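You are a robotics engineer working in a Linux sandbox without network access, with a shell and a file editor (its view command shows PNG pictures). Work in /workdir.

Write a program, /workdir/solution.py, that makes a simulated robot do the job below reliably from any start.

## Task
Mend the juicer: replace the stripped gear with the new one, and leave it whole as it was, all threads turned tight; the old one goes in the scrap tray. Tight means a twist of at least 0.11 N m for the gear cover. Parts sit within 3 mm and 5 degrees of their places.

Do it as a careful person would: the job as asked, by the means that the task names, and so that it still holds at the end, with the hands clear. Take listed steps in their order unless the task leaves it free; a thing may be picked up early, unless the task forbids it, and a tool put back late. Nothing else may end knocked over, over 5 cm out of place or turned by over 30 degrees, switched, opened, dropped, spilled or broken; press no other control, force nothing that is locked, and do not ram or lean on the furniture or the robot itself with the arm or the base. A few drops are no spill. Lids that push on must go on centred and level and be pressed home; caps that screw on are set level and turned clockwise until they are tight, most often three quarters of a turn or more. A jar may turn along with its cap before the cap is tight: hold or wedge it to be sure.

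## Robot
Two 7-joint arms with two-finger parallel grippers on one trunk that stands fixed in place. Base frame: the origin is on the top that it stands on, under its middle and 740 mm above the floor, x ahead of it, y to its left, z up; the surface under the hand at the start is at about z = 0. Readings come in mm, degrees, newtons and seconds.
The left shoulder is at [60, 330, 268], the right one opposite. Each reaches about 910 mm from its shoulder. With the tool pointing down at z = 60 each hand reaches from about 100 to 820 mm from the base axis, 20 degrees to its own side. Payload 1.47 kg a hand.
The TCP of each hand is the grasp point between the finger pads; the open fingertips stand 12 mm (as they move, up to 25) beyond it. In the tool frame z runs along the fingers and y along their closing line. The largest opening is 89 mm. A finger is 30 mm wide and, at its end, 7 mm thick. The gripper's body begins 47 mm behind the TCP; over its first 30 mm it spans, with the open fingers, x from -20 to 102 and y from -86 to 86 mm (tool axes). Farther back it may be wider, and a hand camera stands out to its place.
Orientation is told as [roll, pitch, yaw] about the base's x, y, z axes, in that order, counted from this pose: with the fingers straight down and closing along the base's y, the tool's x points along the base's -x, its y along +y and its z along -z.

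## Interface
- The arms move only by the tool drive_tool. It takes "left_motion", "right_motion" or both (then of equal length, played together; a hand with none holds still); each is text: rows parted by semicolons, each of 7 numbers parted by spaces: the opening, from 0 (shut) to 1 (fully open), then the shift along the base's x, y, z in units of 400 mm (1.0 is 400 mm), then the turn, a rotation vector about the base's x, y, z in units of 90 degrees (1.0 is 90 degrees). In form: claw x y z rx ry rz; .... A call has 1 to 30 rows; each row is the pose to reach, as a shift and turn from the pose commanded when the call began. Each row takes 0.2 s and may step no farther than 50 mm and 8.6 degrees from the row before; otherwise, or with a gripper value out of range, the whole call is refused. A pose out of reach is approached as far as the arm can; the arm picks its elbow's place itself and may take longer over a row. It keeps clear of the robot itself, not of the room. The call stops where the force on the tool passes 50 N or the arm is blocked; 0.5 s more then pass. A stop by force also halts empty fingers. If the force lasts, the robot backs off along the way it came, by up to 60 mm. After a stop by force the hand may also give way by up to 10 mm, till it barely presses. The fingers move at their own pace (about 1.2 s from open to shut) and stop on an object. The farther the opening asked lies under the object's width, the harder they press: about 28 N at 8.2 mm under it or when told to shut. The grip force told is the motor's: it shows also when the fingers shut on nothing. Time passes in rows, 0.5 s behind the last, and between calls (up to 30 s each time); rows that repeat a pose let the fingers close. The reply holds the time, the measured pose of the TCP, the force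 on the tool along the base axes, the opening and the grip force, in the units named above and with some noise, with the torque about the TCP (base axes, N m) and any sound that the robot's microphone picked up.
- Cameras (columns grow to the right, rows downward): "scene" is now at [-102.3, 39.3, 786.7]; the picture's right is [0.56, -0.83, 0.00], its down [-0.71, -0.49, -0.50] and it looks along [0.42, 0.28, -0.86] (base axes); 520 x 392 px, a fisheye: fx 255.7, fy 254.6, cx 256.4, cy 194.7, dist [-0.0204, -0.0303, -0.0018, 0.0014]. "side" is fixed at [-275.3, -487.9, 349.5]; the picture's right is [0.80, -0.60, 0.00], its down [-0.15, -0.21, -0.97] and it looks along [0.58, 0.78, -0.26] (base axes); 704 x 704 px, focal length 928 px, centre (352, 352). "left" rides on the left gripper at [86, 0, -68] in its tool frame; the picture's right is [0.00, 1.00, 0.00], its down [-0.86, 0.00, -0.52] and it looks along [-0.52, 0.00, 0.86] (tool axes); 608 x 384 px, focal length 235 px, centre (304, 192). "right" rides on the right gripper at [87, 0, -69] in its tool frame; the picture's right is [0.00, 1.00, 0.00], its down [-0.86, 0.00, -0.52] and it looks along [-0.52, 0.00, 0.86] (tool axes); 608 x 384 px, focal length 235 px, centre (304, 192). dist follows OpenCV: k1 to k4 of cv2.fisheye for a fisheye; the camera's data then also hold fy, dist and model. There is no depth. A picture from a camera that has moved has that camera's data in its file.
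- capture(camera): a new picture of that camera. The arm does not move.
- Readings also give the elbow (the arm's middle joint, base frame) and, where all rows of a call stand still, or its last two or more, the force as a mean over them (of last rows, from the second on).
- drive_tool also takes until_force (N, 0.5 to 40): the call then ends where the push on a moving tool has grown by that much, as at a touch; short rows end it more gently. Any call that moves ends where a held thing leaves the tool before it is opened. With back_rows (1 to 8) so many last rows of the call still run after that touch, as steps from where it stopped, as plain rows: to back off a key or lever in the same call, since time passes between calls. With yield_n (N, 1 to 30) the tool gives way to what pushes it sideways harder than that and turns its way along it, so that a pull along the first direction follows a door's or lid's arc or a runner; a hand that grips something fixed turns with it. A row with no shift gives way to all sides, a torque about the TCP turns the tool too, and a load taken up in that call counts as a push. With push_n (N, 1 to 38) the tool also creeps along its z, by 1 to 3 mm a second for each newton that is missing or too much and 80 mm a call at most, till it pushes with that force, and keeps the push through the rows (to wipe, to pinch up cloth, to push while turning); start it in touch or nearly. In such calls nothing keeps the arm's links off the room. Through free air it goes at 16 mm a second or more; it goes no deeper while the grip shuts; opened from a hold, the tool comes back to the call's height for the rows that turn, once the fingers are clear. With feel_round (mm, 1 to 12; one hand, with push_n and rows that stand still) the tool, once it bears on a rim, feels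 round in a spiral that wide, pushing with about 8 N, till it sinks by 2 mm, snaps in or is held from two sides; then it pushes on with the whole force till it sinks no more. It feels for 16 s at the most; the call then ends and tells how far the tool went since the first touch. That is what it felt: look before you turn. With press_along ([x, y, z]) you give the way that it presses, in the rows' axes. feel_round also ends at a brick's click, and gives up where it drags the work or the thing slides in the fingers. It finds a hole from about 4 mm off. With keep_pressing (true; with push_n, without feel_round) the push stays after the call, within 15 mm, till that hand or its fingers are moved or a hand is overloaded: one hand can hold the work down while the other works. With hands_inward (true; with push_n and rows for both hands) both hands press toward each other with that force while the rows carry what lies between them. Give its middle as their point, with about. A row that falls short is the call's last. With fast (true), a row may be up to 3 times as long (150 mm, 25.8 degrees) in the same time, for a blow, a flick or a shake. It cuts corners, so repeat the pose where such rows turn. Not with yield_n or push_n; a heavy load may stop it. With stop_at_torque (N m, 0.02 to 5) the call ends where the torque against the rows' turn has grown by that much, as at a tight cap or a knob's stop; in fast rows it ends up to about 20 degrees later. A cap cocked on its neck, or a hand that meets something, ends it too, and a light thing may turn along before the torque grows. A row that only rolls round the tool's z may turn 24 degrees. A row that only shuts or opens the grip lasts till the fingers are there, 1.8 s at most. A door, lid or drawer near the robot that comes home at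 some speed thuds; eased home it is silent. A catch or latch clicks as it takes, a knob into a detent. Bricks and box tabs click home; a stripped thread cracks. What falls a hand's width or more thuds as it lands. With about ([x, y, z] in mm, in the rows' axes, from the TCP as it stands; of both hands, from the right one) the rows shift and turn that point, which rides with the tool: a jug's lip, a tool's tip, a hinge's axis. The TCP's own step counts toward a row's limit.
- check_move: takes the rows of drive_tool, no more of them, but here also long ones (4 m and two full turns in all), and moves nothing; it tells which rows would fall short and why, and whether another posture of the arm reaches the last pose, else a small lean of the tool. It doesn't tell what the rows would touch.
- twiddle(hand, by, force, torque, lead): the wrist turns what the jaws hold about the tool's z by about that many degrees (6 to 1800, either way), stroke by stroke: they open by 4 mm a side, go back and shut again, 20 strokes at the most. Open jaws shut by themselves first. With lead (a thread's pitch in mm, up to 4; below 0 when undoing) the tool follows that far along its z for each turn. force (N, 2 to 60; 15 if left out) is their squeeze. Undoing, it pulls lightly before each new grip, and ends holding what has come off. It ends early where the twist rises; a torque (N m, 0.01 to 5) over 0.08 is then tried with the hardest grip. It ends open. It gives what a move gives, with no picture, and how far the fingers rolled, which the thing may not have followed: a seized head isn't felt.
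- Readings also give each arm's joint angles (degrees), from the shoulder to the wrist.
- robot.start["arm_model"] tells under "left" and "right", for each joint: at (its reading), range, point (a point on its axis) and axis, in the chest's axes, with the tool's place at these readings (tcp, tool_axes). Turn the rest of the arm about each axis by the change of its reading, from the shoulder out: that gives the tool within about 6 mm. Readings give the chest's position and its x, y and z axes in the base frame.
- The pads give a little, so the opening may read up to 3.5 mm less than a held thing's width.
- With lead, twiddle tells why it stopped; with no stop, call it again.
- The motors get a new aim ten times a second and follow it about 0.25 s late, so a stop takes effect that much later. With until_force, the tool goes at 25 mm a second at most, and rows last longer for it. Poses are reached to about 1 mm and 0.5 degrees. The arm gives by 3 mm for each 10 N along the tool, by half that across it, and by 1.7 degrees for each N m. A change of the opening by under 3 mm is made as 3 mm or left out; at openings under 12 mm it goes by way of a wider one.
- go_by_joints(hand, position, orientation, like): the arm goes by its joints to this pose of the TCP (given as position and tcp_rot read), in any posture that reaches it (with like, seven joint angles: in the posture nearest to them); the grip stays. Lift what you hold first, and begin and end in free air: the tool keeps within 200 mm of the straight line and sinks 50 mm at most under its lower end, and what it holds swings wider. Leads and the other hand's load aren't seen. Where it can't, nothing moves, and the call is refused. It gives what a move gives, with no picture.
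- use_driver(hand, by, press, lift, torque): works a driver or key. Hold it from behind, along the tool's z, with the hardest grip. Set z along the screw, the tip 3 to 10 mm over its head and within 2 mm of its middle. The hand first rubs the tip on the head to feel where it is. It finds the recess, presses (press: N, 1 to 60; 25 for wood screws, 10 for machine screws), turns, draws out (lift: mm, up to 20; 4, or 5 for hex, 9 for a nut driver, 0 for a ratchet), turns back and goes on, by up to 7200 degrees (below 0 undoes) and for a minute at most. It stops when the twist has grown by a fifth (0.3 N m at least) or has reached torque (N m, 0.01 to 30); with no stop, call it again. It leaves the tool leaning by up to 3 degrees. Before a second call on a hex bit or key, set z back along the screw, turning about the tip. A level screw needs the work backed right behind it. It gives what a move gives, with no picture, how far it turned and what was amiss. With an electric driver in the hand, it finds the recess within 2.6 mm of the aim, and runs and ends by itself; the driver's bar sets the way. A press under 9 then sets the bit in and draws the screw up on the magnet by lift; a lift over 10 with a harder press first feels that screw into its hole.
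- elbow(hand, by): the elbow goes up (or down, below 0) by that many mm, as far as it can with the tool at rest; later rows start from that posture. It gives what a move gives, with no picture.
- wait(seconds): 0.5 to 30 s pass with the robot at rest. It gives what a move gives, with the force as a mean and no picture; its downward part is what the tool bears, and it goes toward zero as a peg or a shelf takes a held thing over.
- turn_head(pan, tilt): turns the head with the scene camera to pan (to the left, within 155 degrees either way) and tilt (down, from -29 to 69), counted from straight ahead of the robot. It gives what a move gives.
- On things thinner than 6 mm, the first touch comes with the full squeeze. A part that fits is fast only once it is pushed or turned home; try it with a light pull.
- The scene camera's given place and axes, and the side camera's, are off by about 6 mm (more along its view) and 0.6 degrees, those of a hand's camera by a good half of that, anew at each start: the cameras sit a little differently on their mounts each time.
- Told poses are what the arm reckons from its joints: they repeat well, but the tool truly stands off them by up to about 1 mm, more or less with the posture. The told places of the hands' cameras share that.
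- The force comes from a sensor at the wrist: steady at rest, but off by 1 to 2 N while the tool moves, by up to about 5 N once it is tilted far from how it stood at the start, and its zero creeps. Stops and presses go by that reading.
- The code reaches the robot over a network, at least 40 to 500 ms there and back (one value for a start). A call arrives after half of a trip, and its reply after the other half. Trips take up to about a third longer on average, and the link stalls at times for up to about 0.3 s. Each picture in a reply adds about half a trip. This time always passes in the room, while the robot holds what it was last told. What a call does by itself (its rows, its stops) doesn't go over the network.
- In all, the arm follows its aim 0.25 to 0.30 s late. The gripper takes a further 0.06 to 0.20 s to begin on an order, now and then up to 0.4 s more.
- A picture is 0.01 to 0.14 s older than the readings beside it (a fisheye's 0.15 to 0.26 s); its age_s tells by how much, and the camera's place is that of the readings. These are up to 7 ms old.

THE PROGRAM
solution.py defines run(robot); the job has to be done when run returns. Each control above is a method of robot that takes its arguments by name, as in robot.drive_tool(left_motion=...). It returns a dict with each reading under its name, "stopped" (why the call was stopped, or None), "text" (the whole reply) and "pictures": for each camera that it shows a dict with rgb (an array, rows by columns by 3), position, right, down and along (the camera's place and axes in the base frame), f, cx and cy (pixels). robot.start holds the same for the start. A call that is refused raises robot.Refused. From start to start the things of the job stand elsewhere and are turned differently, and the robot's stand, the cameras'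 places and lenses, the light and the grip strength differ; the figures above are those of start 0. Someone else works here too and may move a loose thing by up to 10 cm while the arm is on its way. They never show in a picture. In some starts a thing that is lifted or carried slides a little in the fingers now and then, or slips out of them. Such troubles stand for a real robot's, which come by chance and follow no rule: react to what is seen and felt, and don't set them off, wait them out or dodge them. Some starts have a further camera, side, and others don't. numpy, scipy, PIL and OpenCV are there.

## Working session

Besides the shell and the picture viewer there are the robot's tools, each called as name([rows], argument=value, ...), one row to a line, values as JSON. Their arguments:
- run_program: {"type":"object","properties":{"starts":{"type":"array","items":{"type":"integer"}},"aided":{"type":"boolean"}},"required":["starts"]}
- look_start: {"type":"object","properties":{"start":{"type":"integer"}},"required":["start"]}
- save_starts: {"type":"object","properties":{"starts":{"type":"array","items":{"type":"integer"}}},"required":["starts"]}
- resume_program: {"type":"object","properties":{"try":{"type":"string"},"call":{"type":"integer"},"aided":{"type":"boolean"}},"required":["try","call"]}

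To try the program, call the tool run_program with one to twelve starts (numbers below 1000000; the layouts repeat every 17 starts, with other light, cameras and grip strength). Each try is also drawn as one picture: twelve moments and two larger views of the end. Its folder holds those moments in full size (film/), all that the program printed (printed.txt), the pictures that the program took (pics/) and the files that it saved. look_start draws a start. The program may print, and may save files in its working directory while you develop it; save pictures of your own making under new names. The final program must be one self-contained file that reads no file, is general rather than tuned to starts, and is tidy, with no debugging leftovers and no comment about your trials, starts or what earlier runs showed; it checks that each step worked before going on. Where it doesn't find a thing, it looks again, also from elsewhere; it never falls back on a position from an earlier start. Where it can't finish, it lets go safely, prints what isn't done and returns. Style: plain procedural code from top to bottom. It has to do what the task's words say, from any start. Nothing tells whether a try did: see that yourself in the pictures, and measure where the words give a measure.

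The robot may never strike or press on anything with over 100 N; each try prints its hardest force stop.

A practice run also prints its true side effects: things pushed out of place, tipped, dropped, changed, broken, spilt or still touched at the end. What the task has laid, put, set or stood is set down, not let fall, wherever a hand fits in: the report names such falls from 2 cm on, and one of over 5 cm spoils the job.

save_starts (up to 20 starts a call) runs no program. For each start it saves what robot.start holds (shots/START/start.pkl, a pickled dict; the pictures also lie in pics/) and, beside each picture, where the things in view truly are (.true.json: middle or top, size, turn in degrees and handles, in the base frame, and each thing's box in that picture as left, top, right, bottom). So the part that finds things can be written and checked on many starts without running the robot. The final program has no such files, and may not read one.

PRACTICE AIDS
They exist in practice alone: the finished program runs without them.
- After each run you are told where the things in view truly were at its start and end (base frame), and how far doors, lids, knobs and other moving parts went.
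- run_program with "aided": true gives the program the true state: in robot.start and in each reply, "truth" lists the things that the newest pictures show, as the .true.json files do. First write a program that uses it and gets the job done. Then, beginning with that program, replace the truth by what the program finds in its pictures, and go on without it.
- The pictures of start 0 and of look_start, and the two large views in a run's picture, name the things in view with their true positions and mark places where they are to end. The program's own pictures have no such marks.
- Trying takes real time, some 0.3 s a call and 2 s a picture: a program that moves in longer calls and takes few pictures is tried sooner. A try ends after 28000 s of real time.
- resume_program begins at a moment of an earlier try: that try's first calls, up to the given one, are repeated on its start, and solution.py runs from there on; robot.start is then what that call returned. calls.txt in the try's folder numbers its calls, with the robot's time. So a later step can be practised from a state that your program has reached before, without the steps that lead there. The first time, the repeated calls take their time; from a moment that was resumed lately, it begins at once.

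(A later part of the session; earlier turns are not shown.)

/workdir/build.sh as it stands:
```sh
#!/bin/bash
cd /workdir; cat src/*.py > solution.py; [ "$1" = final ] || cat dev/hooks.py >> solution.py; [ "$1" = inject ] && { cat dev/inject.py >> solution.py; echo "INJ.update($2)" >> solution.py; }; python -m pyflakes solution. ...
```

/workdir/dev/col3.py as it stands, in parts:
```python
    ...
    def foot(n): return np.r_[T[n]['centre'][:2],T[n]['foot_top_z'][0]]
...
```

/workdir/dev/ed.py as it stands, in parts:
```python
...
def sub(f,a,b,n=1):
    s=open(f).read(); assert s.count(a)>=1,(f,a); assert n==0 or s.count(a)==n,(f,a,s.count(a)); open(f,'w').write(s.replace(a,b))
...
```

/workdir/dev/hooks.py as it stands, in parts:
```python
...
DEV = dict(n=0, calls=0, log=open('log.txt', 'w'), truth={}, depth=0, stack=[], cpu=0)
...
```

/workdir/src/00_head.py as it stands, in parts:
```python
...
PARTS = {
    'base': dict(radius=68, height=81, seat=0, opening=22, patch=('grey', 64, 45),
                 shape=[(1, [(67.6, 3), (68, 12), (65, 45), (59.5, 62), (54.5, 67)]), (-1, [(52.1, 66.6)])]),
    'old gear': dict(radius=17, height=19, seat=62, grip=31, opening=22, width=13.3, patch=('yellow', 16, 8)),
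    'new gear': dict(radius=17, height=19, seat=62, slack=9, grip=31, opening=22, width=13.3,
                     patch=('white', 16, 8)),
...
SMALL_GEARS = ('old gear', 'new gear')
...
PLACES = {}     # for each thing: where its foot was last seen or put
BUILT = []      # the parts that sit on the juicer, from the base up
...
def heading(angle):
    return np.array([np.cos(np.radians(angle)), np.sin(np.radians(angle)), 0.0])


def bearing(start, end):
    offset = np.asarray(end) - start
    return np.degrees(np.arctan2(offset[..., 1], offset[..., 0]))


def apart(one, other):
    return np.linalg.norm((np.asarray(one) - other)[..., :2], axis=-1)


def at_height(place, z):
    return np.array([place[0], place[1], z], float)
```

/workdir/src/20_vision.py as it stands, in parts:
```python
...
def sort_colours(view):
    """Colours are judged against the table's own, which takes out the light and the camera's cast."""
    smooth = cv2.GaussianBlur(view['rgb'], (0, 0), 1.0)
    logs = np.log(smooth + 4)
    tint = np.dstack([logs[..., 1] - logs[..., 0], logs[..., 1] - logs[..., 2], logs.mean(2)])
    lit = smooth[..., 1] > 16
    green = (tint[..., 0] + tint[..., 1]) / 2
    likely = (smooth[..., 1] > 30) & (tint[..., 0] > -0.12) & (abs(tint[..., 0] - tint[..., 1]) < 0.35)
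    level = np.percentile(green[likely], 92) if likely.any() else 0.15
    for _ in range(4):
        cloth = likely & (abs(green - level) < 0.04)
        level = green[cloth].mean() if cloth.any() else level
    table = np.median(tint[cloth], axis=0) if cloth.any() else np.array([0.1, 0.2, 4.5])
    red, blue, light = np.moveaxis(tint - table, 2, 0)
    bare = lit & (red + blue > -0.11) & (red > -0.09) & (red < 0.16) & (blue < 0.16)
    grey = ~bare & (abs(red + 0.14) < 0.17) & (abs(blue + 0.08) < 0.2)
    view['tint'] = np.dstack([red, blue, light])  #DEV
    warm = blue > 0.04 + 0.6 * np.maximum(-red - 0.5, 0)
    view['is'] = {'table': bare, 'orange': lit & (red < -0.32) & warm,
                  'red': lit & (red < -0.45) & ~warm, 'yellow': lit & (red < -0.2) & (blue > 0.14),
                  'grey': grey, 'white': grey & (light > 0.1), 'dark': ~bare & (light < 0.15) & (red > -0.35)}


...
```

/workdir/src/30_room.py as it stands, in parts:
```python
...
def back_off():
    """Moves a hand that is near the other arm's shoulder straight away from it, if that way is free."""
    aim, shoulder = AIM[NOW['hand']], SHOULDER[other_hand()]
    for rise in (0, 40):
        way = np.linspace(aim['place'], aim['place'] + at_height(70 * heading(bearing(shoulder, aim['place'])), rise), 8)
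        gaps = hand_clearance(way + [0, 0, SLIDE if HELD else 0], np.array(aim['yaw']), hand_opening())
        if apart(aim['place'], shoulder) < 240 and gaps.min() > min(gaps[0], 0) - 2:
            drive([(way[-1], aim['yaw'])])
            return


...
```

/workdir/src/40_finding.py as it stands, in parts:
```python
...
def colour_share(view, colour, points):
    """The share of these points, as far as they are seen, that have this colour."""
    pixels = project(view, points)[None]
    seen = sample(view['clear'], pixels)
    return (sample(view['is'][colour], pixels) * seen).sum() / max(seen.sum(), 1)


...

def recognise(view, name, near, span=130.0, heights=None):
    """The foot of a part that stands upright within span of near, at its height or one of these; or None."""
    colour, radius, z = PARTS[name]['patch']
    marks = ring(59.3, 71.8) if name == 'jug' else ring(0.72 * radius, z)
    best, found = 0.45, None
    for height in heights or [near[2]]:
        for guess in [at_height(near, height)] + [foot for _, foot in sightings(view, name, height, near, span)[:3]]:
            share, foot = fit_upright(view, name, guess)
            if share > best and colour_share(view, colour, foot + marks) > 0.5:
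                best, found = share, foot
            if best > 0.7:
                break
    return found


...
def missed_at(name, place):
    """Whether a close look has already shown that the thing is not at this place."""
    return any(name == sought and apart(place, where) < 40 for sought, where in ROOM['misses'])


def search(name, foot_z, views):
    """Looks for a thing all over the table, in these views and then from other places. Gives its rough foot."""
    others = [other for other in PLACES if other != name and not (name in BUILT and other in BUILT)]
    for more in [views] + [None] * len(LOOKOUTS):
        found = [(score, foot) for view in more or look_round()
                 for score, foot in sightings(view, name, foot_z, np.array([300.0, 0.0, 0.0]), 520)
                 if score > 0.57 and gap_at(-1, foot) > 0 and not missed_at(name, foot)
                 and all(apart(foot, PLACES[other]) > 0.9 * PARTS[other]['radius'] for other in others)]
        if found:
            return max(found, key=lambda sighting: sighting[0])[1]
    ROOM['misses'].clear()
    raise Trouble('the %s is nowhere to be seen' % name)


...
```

```bash
cd /workdir && cat src/50_job.py
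```

```text
# ---------------------------------------------------------------- picking up and setting down

def over_handle():
    """Brings the hand over the jug's handle, in line with it. Gives the pose for the grip."""
    hand, opening = NOW['hand'], PARTS['jug']['opening']
    lean_to(0.0)
    for _ in range(3):
        foot, handle, over = PLACES['jug'], JOB['handle'], look_height('jug')
        place = at_height(foot + HANDLE_GRIP * heading(handle), grip_height('jug'))
        _, yaw = reach_pose([(place, handle), (place, handle + 180)], over, opening, pile_of('jug'), np.array([0, 15]))
        offsets = (-36, 0) if abs(wrap(yaw - handle)) < 90 else (76, 50, 25)
        view = look_from(at_height(place, over), yaw, offsets, opening)
        seen = recognise(view, 'jug', foot)
        direction = None if seen is None else handle_direction(view, seen)
        if direction is None:
            break
        note_place('jug', seen)
        JOB['handle'] = direction
        if abs(wrap(direction - handle)) < 8 and apart(seen, foot) < 20:
            return (at_height(seen + HANDLE_GRIP * heading(direction), place[2]),
                    AIM[hand]['yaw'] + wrap(direction - handle))
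    del JOB['handle']
    raise Trouble('the handle of the jug is not where it was')


def note_pin(view, gear):
    """Notes where the open base stands and, if the gear sits on the pin, which way that lies from its axis."""
    base = recognise(view, 'base', at_height(PLACES[gear] - PIN_RADIUS * heading(JOB['pin']), 0))
    if base is None:
        raise Trouble('the open base is not made out')
    PLACES['base'] = base
    if abs(apart(base, PLACES[gear]) - PIN_RADIUS) < 2.5:
        JOB['pin'] = bearing(base, PLACES[gear])
    else:
        BUILT.remove(gear)


def grip(name):
    """Finds a part, comes down round it and shuts the fingers on it."""
    hand, opening = NOW['hand'], PARTS[name]['opening']
    if name == 'jug':
        place, yaw = over_handle()
    else:
        view = examine(name)
        place, yaw = at_height(PLACES[name], grip_height(name)), AIM[hand]['yaw']
        if name == 'old gear' and name in BUILT:
            note_pin(view, name)
    over = AIM[hand]['place'][2]
    above = min(top_of(pile_of(name)) + fingertip(opening) + 6, over)
    drive([(at_height(place, over), yaw), (at_height(place, above), yaw)], opening)
    stopped = feel_down(place[2] - 3, 2.0, 2.5) if name in SMALL_GEARS else feel_down(place[2], 5.0, 4.0)
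    if stopped == 'out of reach':
        note_beyond_reach(place, yaw)
    if bool(stopped) != (name in SMALL_GEARS) or hand_height() > place[2] + 3.5:
        raise Trouble('the fingers did not come down round the ' + name)
    shut_on(name)


def holding(name):
    return abs(NOW[NOW['hand'] + '_width'] - PARTS[name]['width']) < 3.5


def shut_on(name):
    hand = NOW['hand']
    unloaded = {'no load': np.array(NOW[hand + '_force']), 'no twist': NOW[hand + '_moment'][2]}
    set_fingers(0)
    if not holding(name):
        raise Trouble('the fingers did not shut on the ' + name)
    place, turn = tool_pose(hand)
    HELD.update(unloaded, name=name, foot=(PLACES[name] - place) @ turn * [1, 0, 1])


def check_hold():
    if not holding(HELD['name']):
        raise Trouble('the %s left the fingers' % HELD['name'])


def lift():
    """Draws the held part straight up, off whatever it sits on."""
    name, foot = HELD['name'], held_foot()
    if name in BUILT:
        BUILT.remove(name)
    clear = top_of(BUILT) if apart(foot, PLACES['base']) < 70 else 0
    if foot[2] < clear + 10:
        stopped = set_height(hand_height() + clear + 18 - foot[2], pace=5.0, until_force=9.0, settle=0)
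        check_hold()
        if stopped and held_foot()[2] < clear + 10:
            raise Trouble('the %s does not come up: %s' % (name, stopped))


def let_go(foot_z):
    """Opens the fingers round the part where it stands, and draws them up off it."""
    name = HELD['name']
    PLACES[name] = at_height(held_foot(), foot_z)
    if name == 'jug':
        JOB['handle'] = bearing(PLACES[name], AIM[NOW['hand']]['place'])
    set_fingers(PARTS[name]['opening'])
    HELD.clear()
    set_height(look_height(name), pace=20.0)


def set_down(place, yaw, floor):
    """Carries the held part to a pose at which it stands on a level floor, and leaves it there."""
    name = HELD['name']
    travel(place + [0, 0, 22], yaw)
    check_hold()
    touched = feel_down(place[2] - 8)
    check_hold()
    if not touched or hand_height() > place[2] + 16 and not HELD.get('hangs low'):
        HELD['hangs low'] = True
        ROOM['top'][apart(ROOM['grid'], held_foot()) < PARTS[name]['radius']] = LEVELS[2]
        ROOM.pop('gaps', None)
        raise Trouble('the %s did not come to stand' % name)
    let_go(floor)


def put_aside():
    options, costs = free_spots(HELD['name'])
    set_down(*reach_pose(options, options[0][0][2] + 60, hand_opening(), (), costs), 0.0)


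def put_in_tray():
    """Carries the held gear to the tray, makes sure of where that stands and sets the gear down in its middle."""
    liked = AIM[NOW['hand']]['yaw']
    yaws = liked + np.arange(0, 360, 15)
    for _ in range(3):
        floor = at_height(PLACES['tray'], TRAY_FLOOR)
        place, yaw = reach_pose([(hand_place(floor, yaw), yaw) for yaw in yaws], 170, hand_opening(), ['tray'],
                                turning_cost(yaws, liked))
        found = sightings(look_from(at_height(place, 170), yaw, (25, 0)), 'tray', 0, floor, 160)
        check_hold()
        PLACES['tray'] = found[0][1] if found and found[0][0] > 0.57 else search('tray', 0, [look('scene')])
        if apart(PLACES['tray'], floor) < 30:
            set_down(hand_place(at_height(PLACES['tray'], TRAY_FLOOR), yaw), yaw, TRAY_FLOOR)
            return
    raise Trouble('the tray does not stay in its place')


# ---------------------------------------------------------------- the cover's thread

def stroke_range():
    """The yaws between which the hand can turn over the cover: the best stretch, about half a turn at the most."""
    hand, opening = NOW['hand'], PARTS['cover']['opening']
    place, yaw = AIM[hand]['place'], AIM[hand]['yaw']
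    ends = []
    for way in (-1, 1):
        turns = way * np.arange(15, 200, 15)
        turns = turns[abs(wrist_angle(hand, place, yaw) - turns) < 168]
        refused = first_refused([(place, yaw)] + [(place, yaw + turn) for turn in turns], opening)
        turns = np.r_[0, turns][:None if refused is None else max(refused - 1, 1)]
        gaps = hand_clearance(np.tile(place, (len(turns), 1)), yaw + turns, opening, BUILT)
        narrow = np.flatnonzero(gaps < min(8, gaps[0] - 2))
        ends.append(turns[narrow[0] - 1] if len(narrow) else turns[-1])
    middle = np.clip(wrist_angle(hand, place, yaw), ends[0], ends[1])
    start = max(ends[0], min(middle - 97.5, ends[1] - 195))
    end = min(ends[1], start + 195)
    if end - start < 30:
        raise Trouble('there is no room to turn the cover')
    return yaw + start, yaw + end


def cover_height():
    """Where the cover's foot stands on its thread."""
    return PARTS['cover']['seat'] + THREAD_LEAD * np.clip(JOB['undone'], 0, THREAD_TURN) / 360


def regrip_cover(yaw):
    """Opens the fingers, turns the hand to this yaw and shuts them on the cover's knob again, centred."""
    hand = NOW['hand']
    note_place('cover', at_height(held_foot(), cover_height()))
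    set_fingers(PARTS['cover']['opening'])
    HELD.clear()
    height = COVER_GRIP + 0.5 + 0.4 * (cover_height() - PARTS['cover']['seat'])
    set_height(height, settle=0)
    if drive([(AIM[hand]['place'], yaw)], turn_pace=22.0):
        raise Trouble('the hand cannot turn over the cover')
    share, foot = fit_part(look(), PARTS['cover']['shape'], PLACES['cover'], 6.0, 2.0)
    if share < 0.5:
        raise Trouble('the cover is not under the hand')
    note_place('cover', foot)
    drive([(at_height(foot, height), yaw)])
    shut_on('cover')


def twist_felt():
    return NOW[NOW['hand'] + '_moment'][2] - HELD['no twist']


def turn_cover(by, **options):
    """Turns the gripped cover (above 0 undoes it) and follows its thread. Gives why it stopped short, or None.

    The hand yields to sideways loads, which would make the juicer creep over the table.
    """
    hand, count = NOW['hand'], int(np.ceil(abs(by) / 45))
    rise = 0 if 'push_n' in options else THREAD_LEAD * by / count / 360
    for _ in range(count):
        yaw, load = AIM[hand]['yaw'], np.clip(NOW[hand + '_force'] - HELD['no load'], -5, 5)
        stopped = drive([(AIM[hand]['place'] + at_height(GIVE * load, rise), yaw + by / count)], **options)
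        JOB['undone'] += AIM[hand]['yaw'] - yaw
        check_hold()
        if stopped or by < 0 and twist_felt() > 0.08:
            return stopped or 'the twist has grown'
    return None


def unscrew():
    """Turns the gripped cover back, stroke by stroke, till a light pull takes it off."""
    hand = NOW['hand']
    start, end = stroke_range()
    while JOB['undone'] < THREAD_TURN + 400:
        if JOB['undone'] >= THREAD_TURN:
            height = AIM[hand]['place'][2]
            if not set_height(height + 6, pace=1.0, until_force=6.0) and NOW[hand + '_force'][2] > -3:
                set_height(height + 18, pace=4.0, until_force=6.0)
                drive([(AIM[hand]['place'], unwound(hand, AIM[hand]['place'], ROOM['yaws']['base']))], turn_pace=15.0)
                return
            set_height(height)
        turn = max(THREAD_TURN + 25 - JOB['undone'], 30)
        if end - AIM[hand]['yaw'] < min(turn, 0.8 * (end - start)):
            regrip_cover(start)
        stopped = turn_cover(min(end - AIM[hand]['yaw'], turn), stop_at_torque=0.8)
        if stopped:
            raise Trouble('the cover does not turn: ' + stopped)
    raise Trouble('the cover does not come off')


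def screw_tight():
    """Turns the gripped cover down its thread, at last in small steps with the twist read at rest, till it is tight."""
    hand = NOW['hand']
    start, end = stroke_range()
    regrip_cover(end)
    twists, stiff = [], False
    while JOB['undone'] > -400:
        room = AIM[hand]['yaw'] - start
        if room < (3 if twists else 20):
            regrip_cover(end)
        elif JOB['undone'] > 75 and not stiff:
            push = dict(push_n=3.0, settle=0) if JOB['undone'] > THREAD_TURN - 60 else {}
            stiff = turn_cover(-min(room, 120 if push else JOB['undone'] - 60), stop_at_torque=0.2, **push)
        else:
            turn_cover(-2.5 if stiff or twists else -6.0, settle=2)
            twist = twist_felt()
            stiff = twist > 0.04
            twists += [twist] if twist > TIGHT else []
            if sum(each > TIGHT + 0.04 for each in twists) > 2 or len(twists) > 7:
                if JOB['undone'] > 150:
                    raise Trouble('the cover jams on its thread')
                JOB['undone'], JOB['twist'] = 0.0, sorted(twists)[-2]
                return
    raise Trouble('the cover does not get tight')


# ---------------------------------------------------------------- building up

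def widest_on_top():
    """The uppermost wide part of the juicer: the one by which it is found."""
    return next(name for name in ('jug', 'cover', 'base') if name in BUILT)


def seat_of(name):
    """Where a part's foot belongs."""
    axis = PLACES[widest_on_top()]
    if name in SMALL_GEARS:
        axis = axis + PIN_RADIUS * heading(JOB['pin'])
    return at_height(axis, cover_height() if name == 'cover' else PARTS[name]['seat'])


def look_at_seat(yaw, over):
    """With a part in the hand, makes sure of where the juicer stands and how it is turned."""
    top = widest_on_top()
    for _ in range(3):
        foot = PLACES[top]
        view = look_from(at_height(foot, max(over, look_height(top))), yaw, (60, 40, 20, 0))
        check_hold()
        seen = recognise(view, top, foot)
        if seen is None:
            break
        note_place(top, seen)
        if apart(seen, foot) < 15:
            pin = pin_direction(view, seen) if top == 'base' else None
            if pin is not None and abs(wrap(pin - JOB['pin'])) > 2:
                JOB['pin'] = pin
            return
    raise Trouble('the juicer is not where it was')


def bring_to_seat():
    """Carries the held part to the juicer and lowers it home over its pin or shaft."""
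    hand, name = NOW['hand'], HELD['name']
    over = top_of(BUILT) + 12 + SLIDE + HELD['foot'][2]
    liked = JOB['pin'] + (0 if HELD['foot'][0] > 0 else 180) if name == 'jug' else ROOM['yaws']['base']
    yaws = liked + np.arange(0, 1 if name == 'jug' else 360, 15)
    _, yaw = reach_pose([(hand_place(seat_of(name), yaw), yaw) for yaw in yaws], over, hand_opening(), BUILT,
                        turning_cost(yaws, liked))
    if name != 'jug':
        look_at_seat(yaw, over)
    place = hand_place(seat_of(name), yaw)
    travel(at_height(place, over), yaw)
    check_hold()
    home = place[2] + PARTS[name]['slack']
    touched = feel_down(place[2] - 6)
    for remedy in ('push', 'feel', 'push', 'feel'):
        check_hold()
        if not touched or not home < hand_height() < place[2] + 22:
            break
        if remedy == 'push':
            set_height(hand_height(), push_n=8.0, settle=5)
        else:
            set_height(hand_height(), feel_round=3.0, push_n=6.0)
        set_height(hand_height() + 1.5)
        touched = NOW[hand + '_force'][2] > 3 or feel_down(place[2] - 6)
    check_hold()
    if not touched or hand_height() > home:
        raise Trouble('the %s does not go home' % name)
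    PLACES[name] = seat_of(name)
    BUILT.append(name)
    note_place(name, at_height(held_foot(), PLACES[name][2]))


def fitted(name):
    """Whether a part is on the juicer as it has to be in the end."""
    if name == 'cover':
        return name in BUILT and JOB['undone'] == 0 and JOB['twist'] >= TIGHT
    if name == 'jug':
        return name in BUILT and 'handle' in JOB and abs(wrap(JOB['handle'] - JOB['pin'])) < 3.5
    return name in BUILT


# ---------------------------------------------------------------- mishaps

def check_part(name):
    """Looks at a part from close by and notes whether it sits on the juicer or lies in the tray."""
    view = examine(name)
    if name == 'old gear':
        JOB['scrapped'] = colour_share(view, 'red', PLACES[name] + ring(22, 0)) > 0.6
    if name in SMALL_GEARS and name in BUILT:
        note_pin(view, name)
    if name == 'jug':
        direction = handle_direction(view, PLACES[name])
        if 'handle' not in JOB or direction is not None and abs(wrap(direction - JOB['handle'])) > 10:
            find_handle()
        elif direction is not None:
            JOB['handle'] = direction


def find_again(name):
    """Looks for a part that is not where it was thought to be: on the juicer, in the tray or on the table."""
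    hand, near = NOW['hand'], PLACES[name]
    if name in BUILT and not missed_at(name, near):
        return
    heights = [0.0] + ([seat_of(name)[2]] if apart(near, PLACES['base']) < 130 else [])
    set_height(min(330, highest_reach(hand, AIM[hand]['place'])))
    foot = recognise(look(), name, near, 220, heights)
    if foot is None:
        foot = search(name, 0, [look('scene')])
    if name in BUILT and foot[2] < 40:
        BUILT.remove(name)
    elif name not in BUILT and foot[2] > 40 and apart(foot, seat_of(name)) < 5:
        PLACES[name] = foot
        BUILT.append(name)
    note_place(name, foot)
    if name == 'jug':
        JOB.pop('handle', None)


def free_the_hand():
    """Sets down what the hand still holds, or opens it where the part is fast, and draws it up."""
    hand = NOW['hand']
    if HELD and holding(HELD['name']):
        name = HELD['name']
        if name == 'cover' and name in BUILT:
            let_go(cover_height())
        else:
            lift()
            put_aside()
        return
    opening = PARTS[HELD['name']]['opening'] if HELD else max(AIM[hand]['opening'], NOW[hand + '_width'] + 8)
    if HELD:
        PLACES[HELD['name']] = at_height(held_foot(), 0)
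    HELD.clear()
    set_fingers(opening)
    set_height(max(hand_height(), min(260, highest_reach(hand, AIM[hand]['place']))), pace=20.0)


def recover(name):
    """After a mishap with a part: frees the hand, and finds the part and the juicer again."""
    free_the_hand()
    find_again(name)
    check_part(name)
    if name not in BUILT and NOW['hand'] == JOB['main hand']:
        examine(widest_on_top())


# ---------------------------------------------------------------- the job

def awkwardness(hand, place):
    reach = apart(place, SHOULDER[hand])
    return max(320 - reach, 0) + 4 * max(reach - 645, 0) + abs(reach - 480) / 50


def can_fetch(hand, name):
    return 180 < apart(PLACES[name], SHOULDER[hand]) < (690 if name in ('tray', 'jug') else 770)


def find_juicer(views):
    """Finds the juicer, picks the hand for the job, parks the other one and measures the juicer from close by."""
    juicer = search('jug', PARTS['jug']['seat'], views)
    for name in BUILT:
        PLACES[name] = at_height(juicer, PARTS[name]['seat'])
    ROOM['known'] = [(juicer, 85)]
    ROOM.pop('gaps', None)
    main = min(SHOULDER, key=lambda hand: awkwardness(hand, juicer))
    if 'main hand' not in JOB:
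        NOW['hand'] = main
        park(other_hand())
    elif main != NOW['hand']:
        change_hands()
    JOB['main hand'] = main
    views[:] = [look('scene')]
    calibrate('jug')
    for name in BUILT:
        PLACES[name] = at_height(PLACES['jug'], PARTS[name]['seat'])
    views.append(find_handle())
    JOB['pin'] = JOB['handle']
    PLACES['old gear'] = seat_of('old gear')


def find_loose(name, views):
    PLACES[name] = search(name, 0, views)
    ROOM['known'].append((PLACES[name], PARTS[name]['radius'] + 12))
    ROOM.pop('gaps', None)


def insist(step, *arguments):
    """Does a step that may safely be repeated, up to three times over."""
    for _ in range(2):
        try:
            return step(*arguments)
        except Trouble:
            pass
    return step(*arguments)


def survey():
    """Finds the juicer, the new gear and the tray."""
    views = [make_view(NOW['pictures'][camera], camera) for camera in ('scene', 'left', 'right')]
    for view in views:
        carve(view)
    NOW['hand'] = min(SHOULDER, key=lambda hand: abs(AIM[hand]['place'][1]))
    insist(find_juicer, views)
    for name in ('new gear', 'tray'):
        insist(find_loose, name, views)


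def next_move():
    """The part to handle next and where it has to go; None when the job is done."""
    if 'new gear' not in BUILT and not can_fetch(JOB['main hand'], 'new gear'):
        return 'new gear', 'table'
    if 'old gear' in BUILT[:-1]:
        return BUILT[-1], 'table'
    if not JOB['scrapped']:
        return 'old gear', 'tray'
    return next(((name, 'base') for name in ASSEMBLY if not fitted(name)), None)


def pick_hand(name, goal):
    """Sets that hand to work which can fetch the part and, if possible, bring it to its goal."""
    able = [hand for hand in SHOULDER if can_fetch(hand, name)]
    if not able:
        raise Trouble('neither hand reaches the ' + name)
    if NOW['hand'] != max(able, key=lambda hand: (goal == 'tray' and can_fetch(hand, goal), hand == JOB['main hand'])):
        change_hands()
    if not MOUNT[NOW['hand']].any():
        calibrate(name)


def move(name, goal):
    """Brings a part to the table, the tray or the base, and checks that it is there."""
    pick_hand(name, goal)
    grip(name)
    on_thread = name == 'cover' and name in BUILT
    if on_thread and (goal == 'table' or JOB['undone'] > 150):
        unscrew()
        on_thread = False
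    if not on_thread:
        lift()
        upright = not AIM[NOW['hand']]['pitch']
        if upright and goal == 'base' and NOW['hand'] == JOB['main hand']:
            bring_to_seat()
        elif upright and goal == 'tray' and can_fetch(NOW['hand'], 'tray'):
            put_in_tray()
        else:
            put_aside()
    if name == 'cover' and HELD:
        JOB['undone'] = min(JOB['undone'], THREAD_TURN)
        screw_tight()
    if HELD:
        let_go(PARTS[name]['seat'])
    check_part(name)


def mend():
    """Works part by part. After a mishap, the part in question is found again before the work goes on."""
    survey()
    name, lost, mishaps = None, False, 0
    for _ in range(40):
        try:
            if lost:
                recover(name)
            if not next_move():
                return
            lost, (name, goal) = False, next_move()
            move(name, goal)
        except Trouble:
            lost, mishaps = True, mishaps + 1
            if mishaps > 12:
                raise
    raise Trouble('the parts do not stay in their places')


def leave():
    """Leaves the work with an empty hand, drawn up. A part with no way to a free spot is lowered where it is."""
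    try:
        insist(free_the_hand)
    except Trouble:
        if HELD:
            feel_down(HELD['foot'][2] - 10)
            let_go(held_foot()[2])


def report():
    missing = [name for name in ASSEMBLY if not fitted(name)]
    if not JOB['scrapped']:
        print('Not done: the stripped gear is not in the scrap tray.')
    if missing:
        print('Not done: not fitted or not tight: %s.' % ', '.join(missing))
    if JOB['scrapped'] and not missing:
        print('Done. The gear cover took a twist of %.2f N m.' % JOB['twist'])


def run(robot):
    for table in (NOW, AIM, ROOM, PLACES, HELD, JOB):
        table.clear()
    NOW.update(robot.start, robot=robot)
    MOUNT.update({camera: np.zeros(6) for camera in ('scene', 'left', 'right')})
    for hand in SHOULDER:
        place, turn = tool_pose(hand)
        AIM[hand] = dict(place=place, turn=turn, pitch=0.0, yaw=NOW[hand + '_tcp_rot'][2], opening=FULL_OPENING)
        AIM[hand]['beyond reach'] = []
    grid = plane((250, 0), 800, CELL, 0)
    ROOM.update(grid=grid, top=np.full(grid.shape[:2], float(LEVELS[-1])), known=[], yaws={}, misses=[],
                lookouts=0)
    BUILT[:] = ['base', 'old gear', 'drive gear', 'cover', 'jug', 'cone']
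    JOB.update(undone=0.0, twist=0.0, scrapped=False)
    for step in (mend, leave):
        try:
            step()
        except Trouble as trouble:
            print('Stopped because %s.' % trouble)
    report()
```

```bash
cd /workdir && cat dev/ed.py && cat dev/hooks.py && grep -n "tint" dev/*.py | head; ls; ls runs 2>/dev/null | tail -3
```

```text
H,M,V,R,F,J=['/workdir/src/%s.py'%x for x in ('00_head','10_motion','20_vision','30_room','40_finding','50_job')]
def sub(f,a,b,n=1):
    s=open(f).read(); assert s.count(a)>=1,(f,a); assert n==0 or s.count(a)==n,(f,a,s.count(a)); open(f,'w').write(s.replace(a,b))
def put(f,name,text):
    """replace a whole function"""
    s=open(f).read(); a=s.index('def %s('%name); b=s.find('\n\n\n',a)
    open(f,'w').write(s[:a]+text.strip('\n')+(s[b:] if b>0 else '\n'))


# ================= development hooks =================
import pickle, time, traceback, sys
DEV = dict(n=0, calls=0, log=open('log.txt', 'w'), truth={}, depth=0, stack=[], cpu=0)
TRUE = {'base': 'juicer base', 'old gear': 'stripped gear', 'new gear': 'new gear', 'drive gear': 'drive gear', 'cover': 'gear cover', 'jug': 'strainer', 'cone': 'juicing cone', 'tray': 'scrap tray'}
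def dlog(*a):
    print(*a, file=DEV['log']); DEV['log'].flush()
def fmt(x):
    if isinstance(x, dict): return '{..}'
    if isinstance(x, np.ndarray): return '[' + ' '.join('%.1f' % v for v in x.ravel()[:6]) + ']'
    if isinstance(x, (float, np.floating)): return '%.2f' % x
    if isinstance(x, (list, tuple)): return '(' + ' '.join(fmt(v) for v in x[:4]) + ')'
    return str(x)[:70]
_order = order
def order(control, **kw):
    r = _order(control, **kw); DEV['calls'] += 1
    DEV['last'] = r
    if 'clock' in r: DEV['clock'] = r['clock']
    h = NOW.get('hand') or 'right'
    ex = [l for l in r['text'].split('\n') if not l.startswith(('left_', 'right_', 'clock', 'chest', 'head')) and 'joints allow' not in l and 'as much as was asked' not in l]
    opts = {k: (v if not isinstance(v, str) or len(v) < 12 else v.count(';') + 1) for k, v in kw.items()}
    if control in ('capture', 'check_move'):
        dlog('   ' * DEV['depth'] + '#%d %s' % (DEV['calls'], control), ' | '.join(ex)[:200] if control != 'capture' else 'v%03d' % DEV['n'])
    else:
        dlog('   ' * DEV['depth'] + '#%d t%.1f %s' % (DEV['calls'], DEV['clock'], control[:5]), fmt(list(opts.items())), NOW[h + '_position'], NOW[h + '_tcp_rot'], 'F', NOW[h + '_force'], 'M', NOW[h + '_moment'], 'w', NOW[h + '_width'], 'J7', NOW[h + '_joint angles'][6], ' | '.join(ex)[:260])
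    for t in r.get('truth') or []:
        if 'centre' not in t: continue
        key = t['name']
        if 'planet gear' not in key:
            old = DEV['truth'].get(key); now = (np.array(t['centre']), t['tilt'], t['yaw'], t['foot_top_z'][0])
            held = TRUE.get(HELD.get('name')) == key or (HELD.get('name') == 'jug' and key == 'juice jug')
            if held and control == 'drive_tool':
                p, R = tool_pose(h); dlog('   ' * DEV['depth'] + '      H', key, 'in tool', fmt((now[0] - p) @ R), 'tilt', t['tilt'], 'footz', now[3])
            elif old is None and key not in TRUE.values(): pass
            elif not held and (old is None or np.linalg.norm(now[0] - old[0]) > 1.5 or abs(now[1] - old[1]) > 1 or abs(wrap(now[2] - old[2])) > 3):
                dlog('   ' * DEV['depth'] + '      T', key, fmt(now[0]), 'tilt', t['tilt'], 'yaw', t['yaw'], 'footz', now[3], '' if old is None else 'moved %.0f' % np.linalg.norm(now[0] - old[0]))
            else: continue
            DEV['truth'][key] = now
    if control == 'capture':
        cam = kw['camera']
        pickle.dump(dict(pic=r['pictures'][cam], camera=cam, truth=r.get('truth'), mount=MOUNT[cam].copy(), places={k: v.copy() for k, v in PLACES.items()}, held=dict(HELD), stack=list(DEV['stack']), handle=JOB.get('handle'), pin=JOB.get('pin'), built=list(BUILT),
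                         now={k: v for k, v in NOW.items() if k.startswith(('left_', 'right_', 'head', 'hand'))}), open('v%03d.pkl' % DEV['n'], 'wb'))
        DEV['n'] += 1
    return r
def traced(name, loud=False, quiet=False):
    f = globals().get(name)
    if f is None: return
    def g(*a, **k):
        label = name + ' ' + ' '.join(fmt(x) for x in a if isinstance(x, (str, float, int, np.ndarray)))
        if not quiet: dlog('   ' * DEV['depth'] + '> ' + label)
        DEV['depth'] += 1; DEV['stack'].append(label)
        try:
            out = f(*a, **k)
        except BaseException as e:
            if not getattr(e, 'told', 0):
                e.told = 1; dlog('   ' * DEV['depth'] + '!! ' + repr(e)); DEV['told'] = DEV.get('told', 0) + 1; 'injected' in str(e) or DEV['told'] > 9 or print('#%d' % DEV['calls'], '!!', '/'.join(s.split(' [')[0].strip() for s in DEV['stack'])[-60:], str(e)[:60])
            raise
        finally:
            DEV['depth'] -= 1; DEV['stack'].pop()
        extra = ''
        if name == 'recognise' and out is not None:
            t = [t for t in DEV['last'].get('truth') or [] if t['name'] == TRUE[a[1]]]
            if t: extra = 'err ' + fmt(out[:2] - t[0]['centre'][:2])
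        if name == 'calibrate': extra = fmt(MOUNT[NOW['hand']]); out = None; quiet_ = dlog('   ' * DEV['depth'] + '< calibrate', extra)
        if name == 'screw_tight': dlog('   ' * DEV['depth'] + '< screw_tight  = %.2f' % JOB['twist'])
        if out is not None or quiet: dlog('   ' * DEV['depth'] + '< ' + label + ' = ' + fmt(out), extra)
        return out
    globals()[name] = g
for n in 'survey park change_hands calibrate move grip lift put_aside set_down let_go unscrew screw_tight regrip_cover put_in_tray bring_to_seat look_at_seat examine search over_handle check_part find_handle free_the_hand clear_the_way look_round stroke_range recover find_again stand_up set_free measure_held'.split(): traced(n)
for n in 'recognise handle_direction pin_direction'.split(): traced(n, quiet=True)
_run = run
def run(robot):
    t = time.time(); DEV['clock'] = 0
    try: _run(robot)
    except Exception: print(traceback.format_exc()[-700:]); dlog(traceback.format_exc())
    pickle.dump(ROOM.get('top'), open('top.pkl', 'wb'))
    print('end', DEV['calls'], 'calls', DEV['n'], 'pics', round(time.time() - t), 's real; cpu', round(time.process_time()))
_choose = choose_pose
def choose_pose(options, over, opening, ignore=(), extra_cost=0.0):
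    pose = _choose(options, over, opening, ignore, extra_cost)
    if pose is not None:
        dlog('   ' * DEV['depth'] + 'GAP %.0f %s' % (hand_clearance(pose[0], np.array(pose[1]), opening, ignore), DEV['stack'][-1][:22]))
    return pose
dev/col2.py:2:def tint(rgb):
dev/col2.py:9:    t=tint(p['rgb']); g=(t[...,0]+t[...,1])/2
dev/col3.py:10:        if ok.mean()>.7: S[k].append(sample(v['tint'],px)[0][ok])
build.sh
dev
pics
runs
shots
solution.py
src
start0
030_start91
030_start92
030_start93
```

```bash
cd /workdir && cp -r src dev/src_v5_030 && python - <<'E'
exec(open('dev/ed.py').read())
sub(F,'''def recognise(view, name, near''','''def taken(name, foot):
    """Whether a part cannot stand at this place on the table, because another thing does."""
    others = [other for other in PLACES if other != name and not (other == 'tray' and name in SMALL_GEARS)]
    return foot[2] < 40 and name != 'base' and any(
        apart(foot, PLACES[other]) < 0.9 * PARTS[other]['radius'] for other in others)


def recognise(view, name, near''')
sub(F,"if share > best and colour_share(view, colour, foot + marks) > 0.5:","if share > best and colour_share(view, colour, foot + marks) > 0.5 and not taken(name, foot):")
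sub(F,"    others = [other for other in PLACES if other != name and not (name in BUILT and other in BUILT)]\n","")
sub(F,'''not missed_at(name, foot)
                 and all(apart(foot, PLACES[other]) > 0.9 * PARTS[other]['radius'] for other in others)]''','''not missed_at(name, foot) and not taken(name, foot)]''')
sub(J,"int(np.ceil(abs(by) / 45))","int(np.ceil(abs(by) / 24))")
sub(V,"    view['tint'] = np.dstack([red, blue, light])  #DEV\n","")
sub(R,'''        way = np.linspace(aim['place'], aim['place'] + at_height(70 * heading(bearing(shoulder, aim['place'])), rise), 8)
''','''        away = at_height(70 * heading(bearing(shoulder, aim['place'])), rise)
        way = np.linspace(aim['place'], aim['place'] + away, 8)
''')
E
awk 'length>120{print FILENAME": "FNR}' src/*.py; ./build.sh; cat dev/baseyaw.py
```

```text
1654 solution.py
import sys,glob,pickle,numpy as np
for d in sorted(sum([glob.glob('runs/%s'%a) for a in sys.argv[1:]],[])):
    out=[];last=None
    for f in sorted(glob.glob(d+'/v*.pkl')):
        p=pickle.load(open(f,'rb')); t=[t for t in p['truth'] or [] if t['name']=='juicer base']
        if not t: continue
        now=(*t[0]['centre'][:2],t[0]['yaw'])
        if last is None or np.abs(np.subtract(now,last)).max()>1.5:
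            if last is not None: out.append('%s %s %s'%(f[-8:-4],'/'.join(s.split(' [')[0][:16] for s in p['stack'])[5:48],np.subtract(now,last)))
            last=now
    if out: print(d[5:],*out,sep='\n   ')
```

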